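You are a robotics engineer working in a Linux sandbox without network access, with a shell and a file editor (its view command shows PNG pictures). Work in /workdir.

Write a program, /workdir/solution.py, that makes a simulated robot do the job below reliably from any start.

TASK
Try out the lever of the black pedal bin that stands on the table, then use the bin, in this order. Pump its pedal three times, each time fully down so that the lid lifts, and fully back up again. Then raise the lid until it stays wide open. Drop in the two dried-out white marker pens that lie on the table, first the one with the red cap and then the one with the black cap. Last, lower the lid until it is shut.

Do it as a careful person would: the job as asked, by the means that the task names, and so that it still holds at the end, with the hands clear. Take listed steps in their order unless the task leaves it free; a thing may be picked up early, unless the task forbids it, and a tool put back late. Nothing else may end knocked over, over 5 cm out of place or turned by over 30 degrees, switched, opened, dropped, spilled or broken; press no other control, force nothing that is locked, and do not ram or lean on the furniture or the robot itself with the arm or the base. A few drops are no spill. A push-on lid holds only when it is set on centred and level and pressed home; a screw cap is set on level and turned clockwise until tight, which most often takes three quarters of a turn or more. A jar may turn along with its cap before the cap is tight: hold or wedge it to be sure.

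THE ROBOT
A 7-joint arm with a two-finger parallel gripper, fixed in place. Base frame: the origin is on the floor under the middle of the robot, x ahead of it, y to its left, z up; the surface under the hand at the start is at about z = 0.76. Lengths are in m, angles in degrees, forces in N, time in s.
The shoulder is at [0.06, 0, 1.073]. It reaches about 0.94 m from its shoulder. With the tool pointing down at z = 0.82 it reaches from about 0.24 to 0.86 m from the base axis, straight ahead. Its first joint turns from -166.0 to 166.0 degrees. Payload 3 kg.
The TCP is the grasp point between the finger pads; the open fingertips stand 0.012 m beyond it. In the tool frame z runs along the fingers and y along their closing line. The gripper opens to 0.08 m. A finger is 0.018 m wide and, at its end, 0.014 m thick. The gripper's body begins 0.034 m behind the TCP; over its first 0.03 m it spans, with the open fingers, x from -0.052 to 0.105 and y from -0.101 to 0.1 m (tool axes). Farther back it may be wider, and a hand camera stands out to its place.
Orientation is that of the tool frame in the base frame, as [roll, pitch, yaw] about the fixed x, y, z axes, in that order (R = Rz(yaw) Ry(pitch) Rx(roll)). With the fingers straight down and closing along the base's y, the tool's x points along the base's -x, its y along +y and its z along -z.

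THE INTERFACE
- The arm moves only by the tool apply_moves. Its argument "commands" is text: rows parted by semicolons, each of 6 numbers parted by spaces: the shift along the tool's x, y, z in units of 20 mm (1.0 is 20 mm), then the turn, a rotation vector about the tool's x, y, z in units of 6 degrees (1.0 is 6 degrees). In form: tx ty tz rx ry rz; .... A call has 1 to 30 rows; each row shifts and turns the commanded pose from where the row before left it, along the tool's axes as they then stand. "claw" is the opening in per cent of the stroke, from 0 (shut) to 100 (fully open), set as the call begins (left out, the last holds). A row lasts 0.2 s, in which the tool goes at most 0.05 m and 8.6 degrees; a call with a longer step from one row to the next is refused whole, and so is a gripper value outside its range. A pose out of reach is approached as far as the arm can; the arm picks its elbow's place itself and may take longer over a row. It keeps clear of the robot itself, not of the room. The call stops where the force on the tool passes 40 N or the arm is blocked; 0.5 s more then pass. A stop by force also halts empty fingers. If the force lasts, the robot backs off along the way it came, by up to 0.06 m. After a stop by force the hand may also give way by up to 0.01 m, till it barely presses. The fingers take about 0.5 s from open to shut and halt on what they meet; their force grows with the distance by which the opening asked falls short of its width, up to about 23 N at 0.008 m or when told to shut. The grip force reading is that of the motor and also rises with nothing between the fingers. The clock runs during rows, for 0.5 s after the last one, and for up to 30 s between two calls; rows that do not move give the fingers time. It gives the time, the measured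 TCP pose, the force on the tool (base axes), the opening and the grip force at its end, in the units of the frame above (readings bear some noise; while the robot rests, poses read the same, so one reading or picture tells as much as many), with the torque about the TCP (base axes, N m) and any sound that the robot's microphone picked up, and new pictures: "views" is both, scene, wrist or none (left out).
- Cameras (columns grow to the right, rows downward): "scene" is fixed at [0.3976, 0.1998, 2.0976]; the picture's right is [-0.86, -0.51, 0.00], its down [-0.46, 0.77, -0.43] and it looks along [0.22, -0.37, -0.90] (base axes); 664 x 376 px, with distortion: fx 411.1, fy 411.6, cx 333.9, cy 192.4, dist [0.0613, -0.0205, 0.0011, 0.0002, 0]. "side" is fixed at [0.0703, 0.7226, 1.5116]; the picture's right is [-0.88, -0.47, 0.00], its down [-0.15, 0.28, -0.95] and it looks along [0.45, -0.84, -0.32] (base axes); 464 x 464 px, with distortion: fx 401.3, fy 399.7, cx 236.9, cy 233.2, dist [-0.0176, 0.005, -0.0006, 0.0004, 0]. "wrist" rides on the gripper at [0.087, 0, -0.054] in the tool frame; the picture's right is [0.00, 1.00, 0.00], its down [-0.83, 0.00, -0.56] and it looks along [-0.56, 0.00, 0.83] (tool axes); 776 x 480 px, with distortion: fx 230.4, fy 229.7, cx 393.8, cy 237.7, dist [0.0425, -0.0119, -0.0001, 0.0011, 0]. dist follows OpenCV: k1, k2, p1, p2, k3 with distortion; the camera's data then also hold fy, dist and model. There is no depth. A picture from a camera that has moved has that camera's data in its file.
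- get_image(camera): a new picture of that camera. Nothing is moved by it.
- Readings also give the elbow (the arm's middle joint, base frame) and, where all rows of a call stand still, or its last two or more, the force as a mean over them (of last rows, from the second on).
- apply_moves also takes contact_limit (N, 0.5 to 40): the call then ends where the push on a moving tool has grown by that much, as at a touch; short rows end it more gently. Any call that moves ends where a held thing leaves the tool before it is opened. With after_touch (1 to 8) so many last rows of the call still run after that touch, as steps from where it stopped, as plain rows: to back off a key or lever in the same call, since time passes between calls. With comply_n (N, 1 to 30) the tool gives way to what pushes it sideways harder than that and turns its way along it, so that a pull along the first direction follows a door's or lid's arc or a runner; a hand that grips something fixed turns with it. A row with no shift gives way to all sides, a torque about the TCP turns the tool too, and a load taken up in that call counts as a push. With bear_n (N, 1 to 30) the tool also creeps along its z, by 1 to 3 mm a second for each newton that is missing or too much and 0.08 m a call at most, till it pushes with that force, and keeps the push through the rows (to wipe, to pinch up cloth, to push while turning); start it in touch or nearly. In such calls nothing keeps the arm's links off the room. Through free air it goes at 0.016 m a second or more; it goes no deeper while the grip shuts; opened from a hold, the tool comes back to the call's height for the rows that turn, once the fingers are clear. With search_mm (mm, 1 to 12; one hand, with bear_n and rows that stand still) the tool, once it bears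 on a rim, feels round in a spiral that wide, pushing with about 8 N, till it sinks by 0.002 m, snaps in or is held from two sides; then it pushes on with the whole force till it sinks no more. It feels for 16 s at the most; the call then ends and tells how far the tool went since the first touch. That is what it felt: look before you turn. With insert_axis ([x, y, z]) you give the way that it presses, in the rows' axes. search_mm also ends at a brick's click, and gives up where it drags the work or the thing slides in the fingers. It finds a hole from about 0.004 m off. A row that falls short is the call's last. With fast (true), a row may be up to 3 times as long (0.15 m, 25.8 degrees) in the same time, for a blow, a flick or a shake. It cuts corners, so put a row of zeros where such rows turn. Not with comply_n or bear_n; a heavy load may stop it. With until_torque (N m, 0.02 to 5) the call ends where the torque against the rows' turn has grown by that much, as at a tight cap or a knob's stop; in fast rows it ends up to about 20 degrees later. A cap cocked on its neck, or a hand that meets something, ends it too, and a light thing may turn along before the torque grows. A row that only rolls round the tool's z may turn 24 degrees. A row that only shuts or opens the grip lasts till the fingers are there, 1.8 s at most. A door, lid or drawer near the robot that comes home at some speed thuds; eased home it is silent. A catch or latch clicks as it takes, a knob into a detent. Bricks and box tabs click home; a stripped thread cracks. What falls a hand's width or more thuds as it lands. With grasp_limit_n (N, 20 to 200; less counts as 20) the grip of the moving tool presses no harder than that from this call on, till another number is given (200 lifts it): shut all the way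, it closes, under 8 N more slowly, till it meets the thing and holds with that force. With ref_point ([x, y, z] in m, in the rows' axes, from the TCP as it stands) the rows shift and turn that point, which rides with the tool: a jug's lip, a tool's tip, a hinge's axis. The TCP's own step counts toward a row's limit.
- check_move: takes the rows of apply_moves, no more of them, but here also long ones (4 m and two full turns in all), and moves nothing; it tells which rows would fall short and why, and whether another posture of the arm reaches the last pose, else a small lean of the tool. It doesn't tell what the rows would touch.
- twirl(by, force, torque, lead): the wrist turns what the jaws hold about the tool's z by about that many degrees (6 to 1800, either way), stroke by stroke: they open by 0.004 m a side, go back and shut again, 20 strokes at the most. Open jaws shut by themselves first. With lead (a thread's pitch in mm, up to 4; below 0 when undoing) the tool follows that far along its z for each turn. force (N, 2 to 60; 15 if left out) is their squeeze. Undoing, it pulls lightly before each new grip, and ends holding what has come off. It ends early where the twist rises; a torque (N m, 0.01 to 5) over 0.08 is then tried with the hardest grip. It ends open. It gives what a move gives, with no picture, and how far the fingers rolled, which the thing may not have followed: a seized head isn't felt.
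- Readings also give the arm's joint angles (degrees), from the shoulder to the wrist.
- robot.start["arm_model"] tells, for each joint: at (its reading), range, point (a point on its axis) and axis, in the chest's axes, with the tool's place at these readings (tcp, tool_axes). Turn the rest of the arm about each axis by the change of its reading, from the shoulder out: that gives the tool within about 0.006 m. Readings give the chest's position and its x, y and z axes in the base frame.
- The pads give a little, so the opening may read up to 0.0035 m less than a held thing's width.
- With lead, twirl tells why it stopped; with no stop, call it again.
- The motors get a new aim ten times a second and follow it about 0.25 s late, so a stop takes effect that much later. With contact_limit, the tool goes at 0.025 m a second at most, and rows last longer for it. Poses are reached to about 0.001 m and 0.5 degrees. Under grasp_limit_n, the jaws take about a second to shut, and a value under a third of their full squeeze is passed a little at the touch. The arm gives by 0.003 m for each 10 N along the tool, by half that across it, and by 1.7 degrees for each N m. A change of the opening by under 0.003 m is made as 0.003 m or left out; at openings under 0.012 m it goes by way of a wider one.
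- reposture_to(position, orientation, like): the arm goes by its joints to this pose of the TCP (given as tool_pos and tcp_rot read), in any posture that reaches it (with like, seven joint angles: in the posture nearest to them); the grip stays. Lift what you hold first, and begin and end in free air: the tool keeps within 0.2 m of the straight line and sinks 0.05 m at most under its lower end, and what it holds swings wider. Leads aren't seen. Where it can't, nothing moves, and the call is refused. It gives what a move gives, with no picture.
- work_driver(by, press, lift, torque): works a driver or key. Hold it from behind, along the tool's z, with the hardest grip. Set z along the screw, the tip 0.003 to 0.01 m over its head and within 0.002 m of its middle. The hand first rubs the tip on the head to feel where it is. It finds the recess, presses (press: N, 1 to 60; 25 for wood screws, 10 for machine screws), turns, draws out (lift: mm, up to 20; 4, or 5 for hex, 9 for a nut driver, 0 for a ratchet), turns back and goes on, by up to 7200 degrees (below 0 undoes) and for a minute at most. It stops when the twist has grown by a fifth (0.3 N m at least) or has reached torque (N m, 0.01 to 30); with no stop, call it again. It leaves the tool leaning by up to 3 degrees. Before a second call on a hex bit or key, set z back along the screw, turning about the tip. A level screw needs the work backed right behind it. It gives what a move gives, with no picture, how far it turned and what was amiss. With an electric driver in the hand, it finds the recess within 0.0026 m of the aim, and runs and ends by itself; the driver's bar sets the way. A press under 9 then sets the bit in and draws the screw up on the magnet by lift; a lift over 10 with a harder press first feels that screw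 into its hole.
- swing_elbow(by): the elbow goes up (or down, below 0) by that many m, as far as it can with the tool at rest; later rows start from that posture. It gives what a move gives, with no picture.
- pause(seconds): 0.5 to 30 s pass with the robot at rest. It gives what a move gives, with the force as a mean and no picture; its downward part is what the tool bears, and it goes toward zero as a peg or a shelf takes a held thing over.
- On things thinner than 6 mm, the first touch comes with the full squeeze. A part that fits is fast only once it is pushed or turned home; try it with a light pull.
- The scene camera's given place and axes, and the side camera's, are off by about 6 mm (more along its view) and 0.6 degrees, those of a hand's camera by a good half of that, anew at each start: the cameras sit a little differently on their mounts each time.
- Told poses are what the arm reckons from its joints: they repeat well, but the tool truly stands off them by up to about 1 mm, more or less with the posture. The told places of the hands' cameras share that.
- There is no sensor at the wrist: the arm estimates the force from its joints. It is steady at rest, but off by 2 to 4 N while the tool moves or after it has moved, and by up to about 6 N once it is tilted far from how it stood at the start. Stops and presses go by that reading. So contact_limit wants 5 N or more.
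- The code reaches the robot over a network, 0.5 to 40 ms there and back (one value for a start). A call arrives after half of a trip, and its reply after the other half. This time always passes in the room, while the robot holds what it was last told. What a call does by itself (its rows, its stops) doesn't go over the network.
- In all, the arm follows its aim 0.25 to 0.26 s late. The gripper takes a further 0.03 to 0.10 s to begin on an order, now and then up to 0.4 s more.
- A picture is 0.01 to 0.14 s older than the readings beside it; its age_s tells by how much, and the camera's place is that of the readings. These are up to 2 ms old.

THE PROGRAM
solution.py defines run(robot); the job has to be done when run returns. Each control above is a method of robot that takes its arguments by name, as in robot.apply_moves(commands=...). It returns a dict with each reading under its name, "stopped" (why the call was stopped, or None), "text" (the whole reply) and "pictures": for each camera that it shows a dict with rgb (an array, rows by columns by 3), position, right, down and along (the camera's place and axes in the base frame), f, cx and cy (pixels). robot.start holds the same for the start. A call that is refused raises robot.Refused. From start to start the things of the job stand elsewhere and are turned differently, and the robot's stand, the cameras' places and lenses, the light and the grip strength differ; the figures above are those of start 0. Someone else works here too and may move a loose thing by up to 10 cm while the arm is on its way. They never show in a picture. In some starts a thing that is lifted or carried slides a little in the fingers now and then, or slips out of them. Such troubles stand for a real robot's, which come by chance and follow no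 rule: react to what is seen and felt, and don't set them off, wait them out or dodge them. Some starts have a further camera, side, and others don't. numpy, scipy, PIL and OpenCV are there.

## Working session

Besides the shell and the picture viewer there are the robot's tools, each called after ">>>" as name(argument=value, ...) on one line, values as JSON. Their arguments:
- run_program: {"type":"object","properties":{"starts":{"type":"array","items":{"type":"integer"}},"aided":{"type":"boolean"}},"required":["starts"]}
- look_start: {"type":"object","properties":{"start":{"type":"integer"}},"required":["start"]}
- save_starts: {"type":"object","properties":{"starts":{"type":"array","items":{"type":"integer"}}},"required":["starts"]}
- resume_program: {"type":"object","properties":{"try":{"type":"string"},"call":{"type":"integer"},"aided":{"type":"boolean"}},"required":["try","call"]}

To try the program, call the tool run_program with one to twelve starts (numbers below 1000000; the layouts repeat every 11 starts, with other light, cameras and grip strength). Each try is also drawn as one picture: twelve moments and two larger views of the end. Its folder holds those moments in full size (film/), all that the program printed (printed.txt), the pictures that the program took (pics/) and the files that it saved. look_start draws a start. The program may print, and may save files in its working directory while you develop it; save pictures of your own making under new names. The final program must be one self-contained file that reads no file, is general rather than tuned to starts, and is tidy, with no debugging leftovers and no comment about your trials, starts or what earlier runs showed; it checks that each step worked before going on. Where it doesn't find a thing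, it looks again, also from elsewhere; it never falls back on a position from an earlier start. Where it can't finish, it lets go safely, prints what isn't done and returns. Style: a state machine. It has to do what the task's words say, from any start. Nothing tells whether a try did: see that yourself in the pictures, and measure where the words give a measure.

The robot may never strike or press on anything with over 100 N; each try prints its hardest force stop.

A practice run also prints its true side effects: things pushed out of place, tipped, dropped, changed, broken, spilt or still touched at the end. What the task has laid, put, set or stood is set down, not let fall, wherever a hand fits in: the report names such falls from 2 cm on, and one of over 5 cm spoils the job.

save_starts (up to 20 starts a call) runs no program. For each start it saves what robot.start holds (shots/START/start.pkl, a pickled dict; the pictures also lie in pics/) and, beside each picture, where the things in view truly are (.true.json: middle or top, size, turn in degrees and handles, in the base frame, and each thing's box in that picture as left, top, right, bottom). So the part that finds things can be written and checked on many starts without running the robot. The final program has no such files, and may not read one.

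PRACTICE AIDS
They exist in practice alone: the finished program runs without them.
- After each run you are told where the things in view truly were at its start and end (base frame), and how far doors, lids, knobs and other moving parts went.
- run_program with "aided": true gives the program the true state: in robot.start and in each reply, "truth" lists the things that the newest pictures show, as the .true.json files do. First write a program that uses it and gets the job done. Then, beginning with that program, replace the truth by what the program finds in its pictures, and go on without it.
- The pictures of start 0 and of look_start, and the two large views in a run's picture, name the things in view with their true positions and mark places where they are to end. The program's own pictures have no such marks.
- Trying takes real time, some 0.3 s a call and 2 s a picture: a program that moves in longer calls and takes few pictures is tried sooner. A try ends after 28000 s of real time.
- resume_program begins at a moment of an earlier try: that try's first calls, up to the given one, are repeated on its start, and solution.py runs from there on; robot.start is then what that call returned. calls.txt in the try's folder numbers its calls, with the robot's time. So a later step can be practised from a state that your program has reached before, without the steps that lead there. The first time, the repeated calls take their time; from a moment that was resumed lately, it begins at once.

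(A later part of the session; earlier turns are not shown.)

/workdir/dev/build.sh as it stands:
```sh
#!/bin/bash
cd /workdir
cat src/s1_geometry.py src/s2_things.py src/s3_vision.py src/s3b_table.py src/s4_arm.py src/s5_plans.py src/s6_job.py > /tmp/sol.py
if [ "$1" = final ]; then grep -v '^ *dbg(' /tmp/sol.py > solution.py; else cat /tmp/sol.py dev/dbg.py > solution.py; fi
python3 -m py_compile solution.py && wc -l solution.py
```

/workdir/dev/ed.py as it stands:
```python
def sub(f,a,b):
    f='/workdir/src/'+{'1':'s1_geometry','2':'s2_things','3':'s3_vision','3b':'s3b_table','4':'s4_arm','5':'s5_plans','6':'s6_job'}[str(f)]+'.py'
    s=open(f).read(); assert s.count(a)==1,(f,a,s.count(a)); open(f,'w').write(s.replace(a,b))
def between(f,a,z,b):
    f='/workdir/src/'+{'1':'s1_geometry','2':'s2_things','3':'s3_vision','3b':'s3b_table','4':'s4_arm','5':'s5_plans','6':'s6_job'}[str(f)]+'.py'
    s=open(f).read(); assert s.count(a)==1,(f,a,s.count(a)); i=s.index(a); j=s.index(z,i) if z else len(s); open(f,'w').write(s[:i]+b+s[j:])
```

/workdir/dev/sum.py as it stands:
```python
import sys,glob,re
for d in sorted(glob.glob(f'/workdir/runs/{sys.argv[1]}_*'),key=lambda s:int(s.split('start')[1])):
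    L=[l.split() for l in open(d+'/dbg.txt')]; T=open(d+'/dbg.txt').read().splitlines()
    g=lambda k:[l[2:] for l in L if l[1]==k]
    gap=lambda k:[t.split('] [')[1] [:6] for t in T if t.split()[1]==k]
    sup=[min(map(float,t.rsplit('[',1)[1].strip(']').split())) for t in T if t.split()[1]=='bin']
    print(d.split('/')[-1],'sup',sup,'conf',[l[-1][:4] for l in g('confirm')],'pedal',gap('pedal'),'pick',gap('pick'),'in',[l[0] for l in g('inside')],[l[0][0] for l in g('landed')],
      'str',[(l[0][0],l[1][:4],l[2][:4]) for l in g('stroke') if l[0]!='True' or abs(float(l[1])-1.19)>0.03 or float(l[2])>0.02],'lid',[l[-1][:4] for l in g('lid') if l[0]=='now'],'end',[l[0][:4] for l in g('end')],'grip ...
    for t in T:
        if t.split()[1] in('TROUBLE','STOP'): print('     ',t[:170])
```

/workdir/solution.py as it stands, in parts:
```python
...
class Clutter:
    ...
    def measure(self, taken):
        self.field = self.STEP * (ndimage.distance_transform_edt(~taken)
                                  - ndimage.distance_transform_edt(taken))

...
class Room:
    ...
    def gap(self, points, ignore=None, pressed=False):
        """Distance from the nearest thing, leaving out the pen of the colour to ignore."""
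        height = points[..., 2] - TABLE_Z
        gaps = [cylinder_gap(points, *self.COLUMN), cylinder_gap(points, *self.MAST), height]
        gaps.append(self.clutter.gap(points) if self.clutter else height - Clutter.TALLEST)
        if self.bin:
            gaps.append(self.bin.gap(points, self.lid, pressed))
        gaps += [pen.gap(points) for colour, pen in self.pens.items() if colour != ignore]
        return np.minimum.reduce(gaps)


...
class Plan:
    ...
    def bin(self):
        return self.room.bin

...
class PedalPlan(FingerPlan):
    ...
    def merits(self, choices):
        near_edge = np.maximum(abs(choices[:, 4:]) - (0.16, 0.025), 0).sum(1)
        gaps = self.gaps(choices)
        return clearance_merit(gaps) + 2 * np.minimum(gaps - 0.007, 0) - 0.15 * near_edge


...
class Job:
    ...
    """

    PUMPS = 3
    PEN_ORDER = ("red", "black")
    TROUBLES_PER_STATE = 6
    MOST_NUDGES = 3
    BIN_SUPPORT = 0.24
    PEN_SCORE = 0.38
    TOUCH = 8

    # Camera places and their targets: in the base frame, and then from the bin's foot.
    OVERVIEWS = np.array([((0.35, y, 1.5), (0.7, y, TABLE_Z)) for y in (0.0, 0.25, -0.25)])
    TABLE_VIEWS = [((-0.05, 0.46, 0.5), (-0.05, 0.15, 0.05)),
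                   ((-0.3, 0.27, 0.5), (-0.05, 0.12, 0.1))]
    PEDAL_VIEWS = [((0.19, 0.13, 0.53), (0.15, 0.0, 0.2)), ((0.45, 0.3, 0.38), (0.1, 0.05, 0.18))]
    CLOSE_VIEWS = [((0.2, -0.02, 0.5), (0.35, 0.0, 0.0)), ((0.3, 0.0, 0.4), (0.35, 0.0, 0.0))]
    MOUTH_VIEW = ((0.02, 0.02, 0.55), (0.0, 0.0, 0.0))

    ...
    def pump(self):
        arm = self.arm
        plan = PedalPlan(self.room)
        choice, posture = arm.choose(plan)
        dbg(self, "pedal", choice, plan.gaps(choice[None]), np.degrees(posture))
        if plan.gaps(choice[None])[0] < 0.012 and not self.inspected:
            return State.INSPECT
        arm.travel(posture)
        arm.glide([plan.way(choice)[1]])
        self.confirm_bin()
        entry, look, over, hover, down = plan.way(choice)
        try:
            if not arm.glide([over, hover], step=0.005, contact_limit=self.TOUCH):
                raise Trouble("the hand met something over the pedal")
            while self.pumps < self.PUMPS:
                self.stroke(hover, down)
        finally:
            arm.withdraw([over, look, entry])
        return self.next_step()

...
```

```bash
cd /workdir/dev; python3 - <<'EOF'
from ed import *
sub(5,'2 * np.minimum(gaps - 0.007, 0)','2 * np.minimum(gaps - 0.009, 0)')
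EOF
./build.sh final; awk 'length>100{print FILENAME": "FNR": "$0}' ../solution.py; sed -n '/^class Clutter/,/^# ---/p' ../solution.py; ./build.sh
```

```text
1672 solution.py
class Clutter:
    """The space near the bin that other things may take up: all that no picture shows clear."""

    STEP = 0.005
    TALLEST = 0.16
    LOW, HIGH = np.array([-0.6, -0.35, 0.0]), np.array([0.6, 0.6, 0.25])

    def __init__(self, bin):
        self.bin = bin
        lines = [np.arange(a, b, self.STEP) for a, b in zip(self.LOW, self.HIGH)]
        self.cells = bin.near_side(np.stack(np.meshgrid(*lines, indexing="ij"), -1))
        self.unseen = self.cells[..., 2] < TABLE_Z + self.TALLEST
        self.cloth_votes = np.zeros(self.unseen.shape[:2])
        self.outlines = []
        self.field = None

    def carve(self, view, bin, lid):
        """Clear the space through which the picture shows dark cloth or the bin."""
        dark = cv2.GaussianBlur(over_cloth(view, bin), (0, 0), 0.8).max(2) < 1.7
        patches, _ = ndimage.label(dark)
        dark &= np.bincount(patches.ravel())[patches] > 1500
        verdicts = np.where(dark, 1, -1).astype(np.float32) * view.clear

        def verdict(points):
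            return view.sample(verdicts, view.project(points)) * ~behind_bin(view, bin, lid, points)

        self.cloth_votes += verdict(self.cells[:, :, 0])
        self.unseen[self.unseen] = verdict(self.cells[self.unseen]) < 0.5
        own_or_bin = (view.clear < 1) | (view.cover(bin.parts(lid).values()) > 0)
        self.outlines.append((view, ~dark & ~ndimage.maximum_filter(own_or_bin, 15)))

    def table_top(self):
        """The table's extent, without its very edge."""
        patches, _ = ndimage.label(ndimage.binary_opening(self.cloth_votes > 0.5, np.ones((9, 9))))
        largest = patches == 1 + np.argmax(np.bincount(patches.ravel(), minlength=2)[1:])
        corners = cv2.boxPoints(cv2.minAreaRect(np.argwhere(largest.T).astype(np.float32)))
        top = cv2.fillConvexPoly(np.zeros(largest.shape, np.uint8), corners.astype(np.int32), 1)
        return ndimage.binary_erosion(top, iterations=3, border_value=1)

    def settle(self, bin, pens):
        """Work out the distances, leaving out the things that have a model of their own."""
        taken = self.unseen & self.table_top()[..., None]
        points = self.cells[taken]
        gaps = [bin.gap(points, 0.0) - 0.007] + [pen.gap(points) for pen in pens]
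        taken[taken] = np.min(gaps, 0) > 0.018
        taken = ndimage.binary_opening(taken, np.ones((2, 2, 1)))
        grounded = taken & (self.cells[..., 2] < TABLE_Z + 0.02)
        taken = ndimage.binary_propagation(grounded, np.ones((3, 3, 3)), taken)
        self.measure(np.logical_or.accumulate(taken[..., ::-1], 2)[..., ::-1])

    def measure(self, taken):
        self.field = self.STEP * (ndimage.distance_transform_edt(~taken)
                                  - ndimage.distance_transform_edt(taken))

    def least_heights(self):
        """For each place, how high a thing must be there to explain the pictures.

        A ray that shows a thing meets it no lower than where the ray leaves the unseen space.
        """
        top = self.table_top()
        least = np.zeros(top.shape)
        x, y, z = np.nonzero(self.unseen & top[..., None])
        for view, things in self.outlines:
            pixels = view.project(self.cells[x, y, z])
            shown = view.sample(things * view.cover([self.cells[top, 0]]), pixels) > 0.99
            columns, rows = np.int32(pixels[shown].round()).T
            heights = z[shown] * self.STEP
            exits = np.ones(things.shape)
            np.minimum.at(exits, (rows, columns), heights)
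            exits = ndimage.minimum_filter(exits, 7)[rows, columns]
            np.maximum.at(least, (x[shown], y[shown]), exits * (heights < exits + 0.012))
        return ndimage.grey_opening(least, (2, 2))

    def trim(self, middle, span):
        """Carving leaves a roof over flat things: cut it off the wide ones near this place."""
        taken, least = self.field < 0, self.least_heights()
        near = np.linalg.norm(self.cells[:, :, 0] - middle, axis=-1) < span
        wide = self.STEP * ndimage.distance_transform_edt(taken[..., 0]) > 0.05
        cores, count = ndimage.label(wide & near)
        apart, nearest = ndimage.distance_transform_edt(cores == 0, self.STEP, return_indices=True)
        things = cores[tuple(nearest)] * (apart < 0.075) * near
        for label in range(1, count + 1):
            height = least[things == label].max()
            if height > 0:
                taken[things == label, round((height + 0.02) / self.STEP):] = False
        self.measure(taken)

    def gap(self, points):
        local = self.bin.local(points) * [1, self.bin.side, 1]
        index = np.moveaxis((local - self.LOW) / self.STEP, -1, 0)
        near = ndimage.map_coordinates(self.field, index, order=1, mode="nearest")
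        near += np.maximum(local[..., 2] - self.HIGH[2], 0)
        inside = np.minimum(local - self.LOW, self.HIGH - local)[..., 0]
        return np.minimum(near, np.maximum(inside, local[..., 2] - self.TALLEST))


# ----------------------------------------------------------------------------------------------
1729 solution.py
```

>>> run_program(starts=[53,54,55,56,57,58,59,60,61,62,63])

```text
start 53: the program ran to its end; ended at 274 s after 137 calls; force stops 0; side effects: none; picture: runs/026_start53/film.png
truly, at the start (base frame, m): pedal middle [0.8, 0.143, 0.799], turned to -0.0 degrees (shut 0.0, open 6.0); pedal bin lid middle [0.8, -0.006, 1.123], turned to -0.0 degrees (shut 0.0, open 94.0); marker pen middle [0.615, -0.247, 0.769], turned 107.0 degrees; pedal bin middle [0.8, -0.007, 0.932], turned 180.0 degrees; marker pen middle [0.383, -0.089, 0.769], turned -56.0 degrees
truly, at the end (base frame, m): pedal middle [0.8, 0.143, 0.799], turned to -0.0 degrees (shut 0.0, open 6.0); pedal bin lid middle [0.8, -0.006, 1.123], turned to -0.0 degrees (shut 0.0, open 94.0); marker pen middle [0.807, 0.033, 0.792], turned 170.0 degrees; pedal bin middle [0.8, -0.007, 0.932], turned 180.0 degrees; marker pen middle [0.863, -0.018, 0.792], turned -128.0 degrees
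truly, parts that move: pedal turns from 0 (shut) to 6 (open) degrees: -0 at the start, -0 to 6.5 on the way, -0 at the end; pedal bin lid turns from 0 (shut) to 94 (open) degrees: -0 at the start, -0 to 94 on the way, -0 at the end; iron heat dial turns from 0 (shut) to 270 (open) degrees: 0 at the start, 0 to 0 on the way, 0 at the end; kitchen scale tare button slides from 0 (shut) to 2 (open) mm: -0 at the start, -0 to -0 on the way, -0 at the end
The job is done.

start 54: the program ran to its end; ended at 412 s after 214 calls; force stops 0; side effects: none; picture: runs/026_start54/film.png
truly, at the start (base frame, m): pedal middle [0.602, -0.461, 0.799], turned to -0.0 degrees (shut 0.0, open 6.0); pedal bin lid middle [0.497, -0.566, 1.123], turned to -0.0 degrees (shut 0.0, open 94.0); marker pen middle [0.199, -0.513, 0.769], turned -170.0 degrees; pedal bin middle [0.496, -0.567, 0.932], turned 135.0 degrees; marker pen middle [0.232, -0.346, 0.769], turned 39.0 degrees
truly, at the end (base frame, m): pedal middle [0.603, -0.461, 0.799], turned to -0.0 degrees (shut 0.0, open 6.0); pedal bin lid middle [0.497, -0.566, 1.123], turned to -0.0 degrees (shut 0.0, open 94.0); marker pen middle [0.503, -0.558, 0.794], turned -97.0 degrees; pedal bin middle [0.496, -0.567, 0.932], turned 135.0 degrees; marker pen middle [0.447, -0.546, 0.792], turned 118.0 degrees
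truly, parts that move: pedal turns from 0 (shut) to 6 (open) degrees: -0 at the start, -0 to 6.5 on the way, -0 at the end; pedal bin lid turns from 0 (shut) to 94 (open) degrees: -0 at the start, -0 to 94 on the way, -0 at the end; iron heat dial turns from 0 (shut) to 270 (open) degrees: 0 at the start, 0 to 0 on the way, 0 at the end
Trying to pick up a pen: the red pen slipped out of the fingers.
Trying to drop the pen into the bin: a move was stopped: the held thing left the tool; the commanded pose is now the measured one.
The job is done.

start 55: the program ran to its end; ended at 407 s after 210 calls; force stops 0; side effects: none; picture: runs/026_start55/film.png
truly, at the start (base frame, m): pedal middle [0.754, 0.1, 0.799], turned to -0.0 degrees (shut 0.0, open 6.0); pedal bin lid middle [0.754, -0.049, 1.123], turned to -0.0 degrees (shut 0.0, open 94.0); marker pen middle [0.588, -0.134, 0.769], turned -104.0 degrees; pedal bin middle [0.754, -0.05, 0.932], turned -180.0 degrees; marker pen middle [0.411, -0.084, 0.769], turned -135.0 degrees
truly, at the end (base frame, m): pedal middle [0.753, 0.1, 0.799], turned to -0.0 degrees (shut 0.0, open 6.0); pedal bin lid middle [0.754, -0.049, 1.123], turned to -0.0 degrees (shut 0.0, open 94.0); marker pen middle [0.758, -0.006, 0.792], turned -12.0 degrees; pedal bin middle [0.754, -0.05, 0.932], turned -180.0 degrees; marker pen middle [0.763, -0.053, 0.792], turned -34.0 degrees
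truly, parts that move: pedal turns from 0 (shut) to 6 (open) degrees: -0 at the start, -0 to 6.5 on the way, -0 at the end; pedal bin lid turns from 0 (shut) to 94 (open) degrees: -0 at the start, -0 to 94 on the way, -0 at the end; iron heat dial turns from 0 (shut) to 270 (open) degrees: 0 at the start, 0 to 0 on the way, 0 at the end
Trying to pick up a pen: the red pen slipped out of the fingers.
Trying to pick up a pen: the black pen is no longer under the hand.
The job is done.

start 56: the program ran to its end; ended at 292 s after 147 calls; force stops 0; side effects: none; picture: runs/026_start56/film.png
truly, at the start (base frame, m): pedal middle [0.8, 0.148, 0.799], turned to -0.0 degrees (shut 0.0, open 6.0); pedal bin lid middle [0.8, -0.001, 1.123], turned to -0.0 degrees (shut 0.0, open 94.0); marker pen middle [0.634, -0.277, 0.769], turned 110.0 degrees; pedal bin middle [0.8, -0.002, 0.932], turned -180.0 degrees; marker pen middle [0.399, -0.074, 0.769], turned -145.0 degrees
truly, at the end (base frame, m): pedal middle [0.8, 0.148, 0.799], turned to -0.0 degrees (shut 0.0, open 6.0); pedal bin lid middle [0.8, -0.001, 1.123], turned to -0.0 degrees (shut 0.0, open 94.0); marker pen middle [0.769, -0.009, 0.793], turned 105.0 degrees; pedal bin middle [0.8, -0.002, 0.932], turned -180.0 degrees; marker pen middle [0.813, 0.0, 0.804], turned -157.0 degrees
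truly, parts that move: pedal turns from 0 (shut) to 6 (open) degrees: -0 at the start, -0 to 6.5 on the way, -0 at the end; pedal bin lid turns from 0 (shut) to 94 (open) degrees: -0 at the start, -0 to 94 on the way, -0 at the end; iron heat dial turns from 0 (shut) to 270 (open) degrees: 0 at the start, 0 to 0 on the way, 0 at the end; kitchen scale tare button slides from 0 (shut) to 2 (open) mm: -0 at the start, -0 to -0 on the way, -0 at the end; top thread box lid turns from 0 (shut) to 150 (open) degrees: -0 at the start, -0 to -0 on the way, -0 at the end
The job is done.

start 57: the program ran to its end; ended at 266 s after 132 calls; force stops 0; side effects: none; picture: runs/026_start57/film.png
truly, at the start (base frame, m): pedal middle [0.668, -0.464, 0.799], turned to -0.0 degrees (shut 0.0, open 6.0); pedal bin lid middle [0.562, -0.569, 1.123], turned to -0.0 degrees (shut 0.0, open 94.0); marker pen middle [0.18, -0.532, 0.769], turned 165.0 degrees; pedal bin middle [0.562, -0.57, 0.932], turned 135.0 degrees; marker pen middle [0.269, -0.328, 0.769], turned 90.0 degrees
truly, at the end (base frame, m): pedal middle [0.668, -0.464, 0.799], turned to -0.0 degrees (shut 0.0, open 6.0); pedal bin lid middle [0.562, -0.569, 1.123], turned to -0.0 degrees (shut 0.0, open 94.0); marker pen middle [0.566, -0.586, 0.792], turned -41.0 degrees; pedal bin middle [0.562, -0.57, 0.932], turned 135.0 degrees; marker pen middle [0.608, -0.566, 0.792], turned -27.0 degrees
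truly, parts that move: pedal turns from 0 (shut) to 6 (open) degrees: -0 at the start, -0 to 6.5 on the way, -0 at the end; pedal bin lid turns from 0 (shut) to 94 (open) degrees: -0 at the start, -0 to 94 on the way, -0 at the end; iron heat dial turns from 0 (shut) to 270 (open) degrees: 0 at the start, 0 to 0 on the way, 0 at the end; kitchen scale tare button slides from 0 (shut) to 2 (open) mm: -0 at the start, -0 to -0 on the way, -0 at the end
The job is done.

start 58: the program ran to its end; ended at 237 s after 125 calls; force stops 0; side effects: none; picture: runs/026_start58/film.png
truly, at the start (base frame, m): pedal middle [0.668, -0.455, 0.799], turned to -0.0 degrees (shut 0.0, open 6.0); pedal bin lid middle [0.562, -0.561, 1.123], turned to -0.0 degrees (shut 0.0, open 94.0); marker pen middle [0.332, -0.368, 0.769], turned -67.0 degrees; pedal bin middle [0.561, -0.561, 0.932], turned 135.0 degrees; marker pen middle [0.364, -0.291, 0.769], turned 135.0 degrees
truly, at the end (base frame, m): pedal middle [0.668, -0.456, 0.799], turned to -0.0 degrees (shut 0.0, open 6.0); pedal bin lid middle [0.562, -0.561, 1.123], turned to -0.0 degrees (shut 0.0, open 94.0); marker pen middle [0.596, -0.557, 0.793], turned 97.0 degrees; pedal bin middle [0.562, -0.561, 0.932], turned 135.0 degrees; marker pen middle [0.51, -0.585, 0.794], turned -100.0 degrees
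truly, parts that move: pedal turns from 0 (shut) to 6 (open) degrees: -0 at the start, -0 to 6.5 on the way, -0 at the end; pedal bin lid turns from 0 (shut) to 94 (open) degrees: -0 at the start, -0 to 94 on the way, -0 at the end
The job is done.

start 59: the program ran to its end; ended at 272 s after 134 calls; force stops 0; side effects: none; picture: runs/026_start59/film.png
truly, at the start (base frame, m): pedal middle [0.677, -0.454, 0.799], turned to -0.0 degrees (shut 0.0, open 6.0); pedal bin lid middle [0.572, -0.559, 1.123], turned to -0.0 degrees (shut 0.0, open 94.0); marker pen middle [0.17, -0.557, 0.769], turned -11.0 degrees; pedal bin middle [0.571, -0.56, 0.932], turned 135.0 degrees; marker pen middle [0.187, -0.344, 0.769], turned -100.0 degrees
truly, at the end (base frame, m): pedal middle [0.677, -0.454, 0.799], turned to -0.0 degrees (shut 0.0, open 6.0); pedal bin lid middle [0.572, -0.559, 1.123], turned to -0.0 degrees (shut 0.0, open 94.0); marker pen middle [0.596, -0.541, 0.792], turned 131.0 degrees; pedal bin middle [0.571, -0.56, 0.932], turned 135.0 degrees; marker pen middle [0.595, -0.633, 0.792], turned -167.0 degrees
truly, parts that move: pedal turns from 0 (shut) to 6 (open) degrees: -0 at the start, -0 to 6.5 on the way, -0 at the end; pedal bin lid turns from 0 (shut) to 94 (open) degrees: -0 at the start, -0 to 94 on the way, -0 at the end; iron heat dial turns from 0 (shut) to 270 (open) degrees: 0 at the start, 0 to 0 on the way, 0 at the end; kitchen scale tare button slides from 0 (shut) to 2 (open) mm: -0 at the start, -0 to -0 on the way, -0 at the end
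The job is done.

start 60: the program ran to its end; ended at 343 s after 184 calls; force stops 0; side effects: none; picture: runs/026_start60/film.png
truly, at the start (base frame, m): pedal middle [0.744, 0.1, 0.799], turned to -0.0 degrees (shut 0.0, open 6.0); pedal bin lid middle [0.744, -0.049, 1.123], turned to -0.0 degrees (shut 0.0, open 94.0); marker pen middle [0.673, -0.258, 0.769], turned -125.0 degrees; pedal bin middle [0.744, -0.05, 0.932], turned 180.0 degrees; marker pen middle [0.405, -0.176, 0.769], turned -161.0 degrees
truly, at the end (base frame, m): pedal middle [0.744, 0.1, 0.799], turned to -0.0 degrees (shut 0.0, open 6.0); pedal bin lid middle [0.744, -0.049, 1.123], turned to -0.0 degrees (shut 0.0, open 94.0); marker pen middle [0.702, -0.046, 0.792], turned -95.0 degrees; pedal bin middle [0.744, -0.05, 0.932], turned -180.0 degrees; marker pen middle [0.744, -0.028, 0.804], turned 166.0 degrees
truly, parts that move: pedal turns from 0 (shut) to 6 (open) degrees: -0 at the start, -0 to 6.5 on the way, -0 at the end; pedal bin lid turns from 0 (shut) to 94 (open) degrees: -0 at the start, -0 to 94 on the way, -0 at the end; iron heat dial turns from 0 (shut) to 270 (open) degrees: 0 at the start, 0 to 0 on the way, 0 at the end; top thread box lid turns from 0 (shut) to 150 (open) degrees: -0 at the start, -0 to -0 on the way, -0 at the end; middle thread box lid turns from 0 (shut) to 150 (open) degrees: -0 at the start, -0 to -0 on the way, -0 at the end; bottom thread box lid turns from 0 (shut) to 150 (open) degrees: -0 at the start, -0 to -0 on the way, -0 at the end
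Trying to drop the pen into the bin: a move was stopped: the held thing left the tool; the commanded pose is now the measured one.
The job is done.

start 61: the program ran to its end; ended at 243 s after 131 calls; force stops 0; side effects: none; picture: runs/026_start61/film.png
truly, at the start (base frame, m): pedal middle [0.63, -0.489, 0.799], turned to -0.0 degrees (shut 0.0, open 6.0); pedal bin lid middle [0.525, -0.594, 1.123], turned to -0.0 degrees (shut 0.0, open 94.0); marker pen middle [0.333, -0.561, 0.769], turned -129.0 degrees; pedal bin middle [0.524, -0.595, 0.932], turned 135.0 degrees; marker pen middle [0.371, -0.366, 0.769], turned -45.0 degrees
truly, at the end (base frame, m): pedal middle [0.63, -0.489, 0.799], turned to -0.0 degrees (shut 0.0, open 6.0); pedal bin lid middle [0.525, -0.594, 1.123], turned to -0.0 degrees (shut 0.0, open 94.0); marker pen middle [0.523, -0.642, 0.792], turned -88.0 degrees; pedal bin middle [0.524, -0.595, 0.932], turned 135.0 degrees; marker pen middle [0.485, -0.599, 0.792], turned -96.0 degrees
truly, parts that move: pedal turns from 0 (shut) to 6 (open) degrees: -0 at the start, -0 to 6.5 on the way, -0 at the end; pedal bin lid turns from 0 (shut) to 94 (open) degrees: -0 at the start, -0 to 94 on the way, -0 at the end; iron heat dial turns from 0 (shut) to 270 (open) degrees: 0 at the start, 0 to 0 on the way, 0 at the end
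The job is done.

start 62: the program ran to its end; ended at 253 s after 135 calls; force stops 0; side effects: none; picture: runs/026_start62/film.png
truly, at the start (base frame, m): pedal middle [0.648, -0.506, 0.799], turned to -0.0 degrees (shut 0.0, open 6.0); pedal bin lid middle [0.543, -0.612, 1.123], turned to -0.0 degrees (shut 0.0, open 94.0); marker pen middle [0.29, -0.632, 0.769], turned 126.0 degrees; pedal bin middle [0.542, -0.612, 0.932], turned 135.0 degrees; marker pen middle [0.388, -0.503, 0.769], turned -131.0 degrees
truly, at the end (base frame, m): pedal middle [0.648, -0.507, 0.799], turned to -0.0 degrees (shut 0.0, open 6.0); pedal bin lid middle [0.543, -0.612, 1.123], turned to -0.0 degrees (shut 0.0, open 94.0); marker pen middle [0.569, -0.603, 0.793], turned -77.0 degrees; pedal bin middle [0.542, -0.612, 0.932], turned 135.0 degrees; marker pen middle [0.503, -0.637, 0.793], turned -105.0 degrees
truly, parts that move: pedal turns from 0 (shut) to 6 (open) degrees: -0 at the start, -0 to 6.5 on the way, -0 at the end; pedal bin lid turns from 0 (shut) to 94 (open) degrees: -0 at the start, -0 to 94 on the way, -0 at the end; iron heat dial turns from 0 (shut) to 270 (open) degrees: 0 at the start, 0 to 0 on the way, 0 at the end
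The job is done.

start 63: the program ran to its end; ended at 254 s after 135 calls; force stops 0; side effects: none; picture: runs/026_start63/film.png
truly, at the start (base frame, m): pedal middle [0.578, -0.437, 0.799], turned to -0.0 degrees (shut 0.0, open 6.0); pedal bin lid middle [0.473, -0.542, 1.123], turned to -0.0 degrees (shut 0.0, open 94.0); marker pen middle [0.286, -0.65, 0.769], turned 45.0 degrees; pedal bin middle [0.472, -0.543, 0.932], turned 135.0 degrees; marker pen middle [0.228, -0.327, 0.769], turned -119.0 degrees
truly, at the end (base frame, m): pedal middle [0.579, -0.437, 0.799], turned to -0.0 degrees (shut 0.0, open 6.0); pedal bin lid middle [0.473, -0.542, 1.123], turned to -0.0 degrees (shut 0.0, open 94.0); marker pen middle [0.469, -0.517, 0.792], turned 9.0 degrees; pedal bin middle [0.473, -0.543, 0.932], turned 135.0 degrees; marker pen middle [0.481, -0.576, 0.792], turned -167.0 degrees
truly, parts that move: pedal turns from 0 (shut) to 6 (open) degrees: -0 at the start, -0 to 6.5 on the way, -0 at the end; pedal bin lid turns from 0 (shut) to 94 (open) degrees: -0 at the start, -0 to 94 on the way, -0 at the end; iron heat dial turns from 0 (shut) to 270 (open) degrees: 0 at the start, 0 to 0 on the way, 0 at the end; top thread box lid turns from 0 (shut) to 150 (open) degrees: -0 at the start, -0 to -0 on the way, -0 at the end; middle thread box lid turns from 0 (shut) to 150 (open) degrees: -0 at the start, -0 to -0 on the way, -0 at the end; bottom thread box lid turns from 0 (shut) to 150 (open) degrees: -0 at the start, -0 to -0 on the way, -0 at the end
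The job is done.
```

```bash
cd /workdir; python3 dev/sum.py 026 | cut -c1-330; grep -h ' pedal ' runs/026*/dbg.txt | cut -c1-140
```

```text
026_start53 sup [0.3494] conf ['0.54', '0.69', '0.58', '0.69', '0.70'] pedal ['0.0025', '0.0098'] pick ['0.0220', '0.0220'] in ['1.18', '1.77'] ['T', 'T'] str [] lid ['1.64', '0.00'] end ['0.00'] grip ['0161', '0161']
026_start54 sup [0.3367, 0.379, 0.3786] conf ['0.57', '0.67', '0.55', '0.67', '0.66'] pedal ['0.0161'] pick ['0.0220', '0.0220', '0.0220', '0.0157'] in ['0.8667', '1.84'] ['T', 'T'] str [('T', '1.22', '0.00')] lid ['1.64', '0.00'] end ['0.00'] grip ['0158', '0158', '0158', '0172']
      148 STOP stopped in row 5: the held thing left the tool; the commanded pose is now the measured one p [ 0.197  -0.5105  0.8643] f [ 0.1  0.6 -2.5]
      150 TROUBLE the red pen slipped out of the fingers
      280 STOP the held thing left the tool; the commanded pose is now the measured one p [ 0.3336 -0.4431  1.2255] f [ 0.   0.5 -1.7]
      280 TROUBLE a move was stopped: the held thing left the tool; the commanded pose is now the measured one
026_start55 sup [0.4243, 0.4371, 0.4115] conf ['0.63', '0.73', '0.66', '0.58', '0.69'] pedal ['0.0160'] pick ['0.0183', '0.0220', '0.0220', '0.0220'] in ['0.7639', '1.84'] ['T', 'T'] str [] lid ['1.64', '0.00'] end ['0.00'] grip ['0185', '0156', '0156']
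      146 STOP stopped in row 5: the held thing left the tool; the commanded pose is now the measured one p [ 0.5483 -0.1706  0.9462] f [-0.4  0.8 -1.4]
      147 TROUBLE the red pen slipped out of the fingers
      269 TROUBLE the black pen is no longer under the hand
026_start56 sup [0.3786] conf ['0.53', '0.61', '0.52', '0.68', '0.67'] pedal ['0.0011', '0.0160'] pick ['0.0220', '0.0220'] in ['0.7639', '1.58'] ['T', 'T'] str [('T', '1.19', '0.03'), ('T', '1.19', '0.03'), ('T', '1.08', '0.03')] lid ['1.66', '0.01'] end ['0.00'] grip ['0158', '0157']
026_start57 sup [0.4035] conf ['0.59', '0.71', '0.52', '0.72', '0.72'] pedal ['0.0021', '0.0108'] pick ['0.0220', '0.0220'] in ['0.7056', '2.05'] ['T', 'T'] str [] lid ['1.64', '0.00'] end ['0.00'] grip ['0156', '0158']
026_start58 sup [0.4141] conf ['0.58', '0.70', '0.50', '0.64', '0.73'] pedal ['0.0160'] pick ['0.0220', '0.0180'] in ['0.6528', '1.63'] ['T', 'T'] str [('T', '1.19', '0.05'), ('T', '1.19', '0.05'), ('T', '1.19', '0.05')] lid ['1.66', '0.00'] end ['0.00'] grip ['0156', '0166']
026_start59 sup [0.3656] conf ['0.47', '0.70', '0.63', '0.78', '0.74'] pedal ['-0.005', '0.0140'] pick ['0.0220', '0.0220'] in ['0.9306', '1.99'] ['T', 'T'] str [('T', '1.1', '0.00'), ('T', '1.1', '0.00')] lid ['1.64', '0.00'] end ['0.00'] grip ['0157', '0157']
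026_start60 sup [0.4229, 0.3889] conf ['0.52', '0.69', '0.64', '0.65', '0.72'] pedal ['0.0162'] pick ['0.0181', '0.0220', '0.0220'] in ['0.8083', '1.13'] ['T', 'T'] str [] lid ['1.64', '0.00'] end ['0.00'] grip ['0156', '0158', '0158']
      208 STOP the held thing left the tool; the commanded pose is now the measured one p [ 0.4223 -0.1522  0.9887] f [ 0.2 -2.   1.8]
      208 TROUBLE a move was stopped: the held thing left the tool; the commanded pose is now the measured one
026_start61 sup [0.3706] conf ['0.53', '0.70', '0.68', '0.73', '0.70'] pedal ['0.0161'] pick ['0.0196', '0.0193'] in ['1.0000', '1.97'] ['T', 'T'] str [('T', '1.2', '0.03')] lid ['1.64', '0.00'] end ['0.00'] grip ['0166', '0160']
026_start62 sup [0.3704] conf ['0.54', '0.68', '0.64', '0.78', '0.73'] pedal ['0.0161'] pick ['0.0220', '0.0161'] in ['0.8639', '1.65'] ['T', 'T'] str [] lid ['1.64', '0.00'] end ['0.00'] grip ['0156', '0167']
026_start63 sup [0.384] conf ['0.59', '0.71', '0.56', '0.65', '0.71'] pedal ['0.0164'] pick ['0.0220', '0.0220'] in ['0.9583', '2.08'] ['T', 'T'] str [] lid ['1.64', '0.00'] end ['0.00'] grip ['0158', '0158']
22 pedal [0.3525 0.1927 0.5009 0.3452 0.1633 0.0380] [0.0025] [40.9 18.8 -21.9 105 -19.4 55.3 92.6]
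50 pedal [0.3525 0.1049 0.1107 -0.0638 0.1661 0.0072] [0.0098] [29.3 51.7 -17 50.4 -7.93 80.1 104]
25 pedal [0.4435 0.0634 0.2121 0.9559 0.1667 0.0303] [0.0161] [-14.3 13.6 -14.3 110 -24.9 62.9 107]
25 pedal [0.4663 0.0960 0.2514 0.3983 0.1637 0.0351] [0.0160] [43.6 13.2 -23.5 112 -24.6 62.8 109]
23 pedal [0.3393 0.1883 0.5066 0.0942 0.1632 0.0380] [0.0011] [22.8 17.3 -1.62 105 -26 56.9 96]
50 pedal [0.2467 0.2170 0.2148 -0.3429 0.1670 -0.0226] [0.0160] [37.1 54.2 -34.5 52.4 10.9 70.6 91.5]
22 pedal [0.3612 0.1819 0.4819 0.8748 0.1616 0.0380] [0.0021] [-27.7 18.3 -0.1071 104 -27.6 56.8 94.5]
48 pedal [0.2909 0.1723 0.1680 -0.7739 0.1668 -0.0025] [0.0108] [-30.6 49 4.92 53.7 -23.5 74 103]
22 pedal [0.4527 0.0688 0.2001 0.9883 0.1670 0.0260] [0.0160] [-13.3 24.6 -12.7 94.1 -22.1 68.6 108]
21 pedal [0.3211 0.1407 0.5317 0.6427 0.1602 0.0380] [-0.0055] [-29.2 19.9 1.84 101 -24.1 59.4 89.5]
46 pedal [0.2283 0.2577 0.2542 -0.3749 0.1665 -0.0175] [0.0140] [-21 49.4 -12.6 55 -7.78 65.9 94.5]
23 pedal [0.4570 0.0529 0.1929 0.6225 0.1649 0.0309] [0.0162] [46.6 13.8 -26 111 -21.6 65.1 110]
21 pedal [0.4510 0.0648 0.1943 0.9474 0.1668 0.0271] [0.0161] [-20.7 20.7 -8.84 99.9 -25.1 65.6 106]
22 pedal [0.4343 -0.0053 0.0868 0.6683 0.1649 0.0257] [0.0161] [-21.3 27.2 -9.11 89.1 -20.8 72.2 108]
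22 pedal [0.4656 0.0073 0.1432 0.5416 0.1651 0.0261] [0.0164] [-3.26 11.8 -24.2 113 -22.7 66.2 110]
```

```bash
cd /workdir/dev; python3 - <<'EOF'
from ed import *
sub(6,'''    TOUCH = 8
''','''    PEDAL_ROOM = 0.012
    TOUCH = 8
''')
sub(6,'[0] < 0.012 and not self.inspected','[0] < self.PEDAL_ROOM and not self.inspected')
sub('3b','''    def measure(self, taken):
''','''    def measure(self, taken):
        """Note each cell's signed distance from the taken ones."""
''')
sub('3b','''        """Clear the space through which the picture shows dark cloth or the bin."""
''','''        """Clear the space through which the picture shows dark cloth or the bin.

        The outlines of the other things in it are kept, to measure their heights by.
        """
''')
sub(4,'''        """Distance from the nearest thing, leaving out the pen of the colour to ignore."""
''','''        """Distance from the nearest thing, leaving out the pen of the colour to ignore.

        With pressed, the bin's pedal counts as fully down.
        """
''')
EOF
./build.sh final; cd ..; cp solution.py dev/final_v2.py; awk 'length>100{print FNR": "$0}' solution.py; grep -n -i -E 'dbg|open\(|pickle|truth|start [0-9]|trial|layout|import ' solution.py; grep -n 'print(' solution.py; python3 -m pyflakes solution.py 2>&1 | head; python3 - <<'EOF'
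import ast,re,collections
s=open('/workdir/solution.py').read(); t=ast.parse(s)
names=[n.name for n in ast.walk(t) if isinstance(n,(ast.FunctionDef,ast.ClassDef))]+[x.id for n in ast.walk(t) if isinstance(n,ast.Assign) for x in n.targets if isinstance(x,ast.Name)]
print('used once:',[n for n in set(names) if len(re.findall(r'\b%s\b'%n,s))<2])
EOF
md5sum solution.py
```

```text
1680 solution.py
7:from enum import Enum
9:import cv2
10:import numpy as np
11:from scipy import ndimage
12:from scipy.spatial.transform import Rotation
1371:                print(f"Trying to {state.value}: {trouble}.")
1662:        print("The job is done.")
1671:            print(f"Trying to {State.GIVE_UP.value}: {trouble}.")
1675:        print(f"Not done: {', '.join(undone)}.")
python3.13: No module named pyflakes
used once: []
ec0bc79ed40e296a3a9130b900fc660c  solution.py
```

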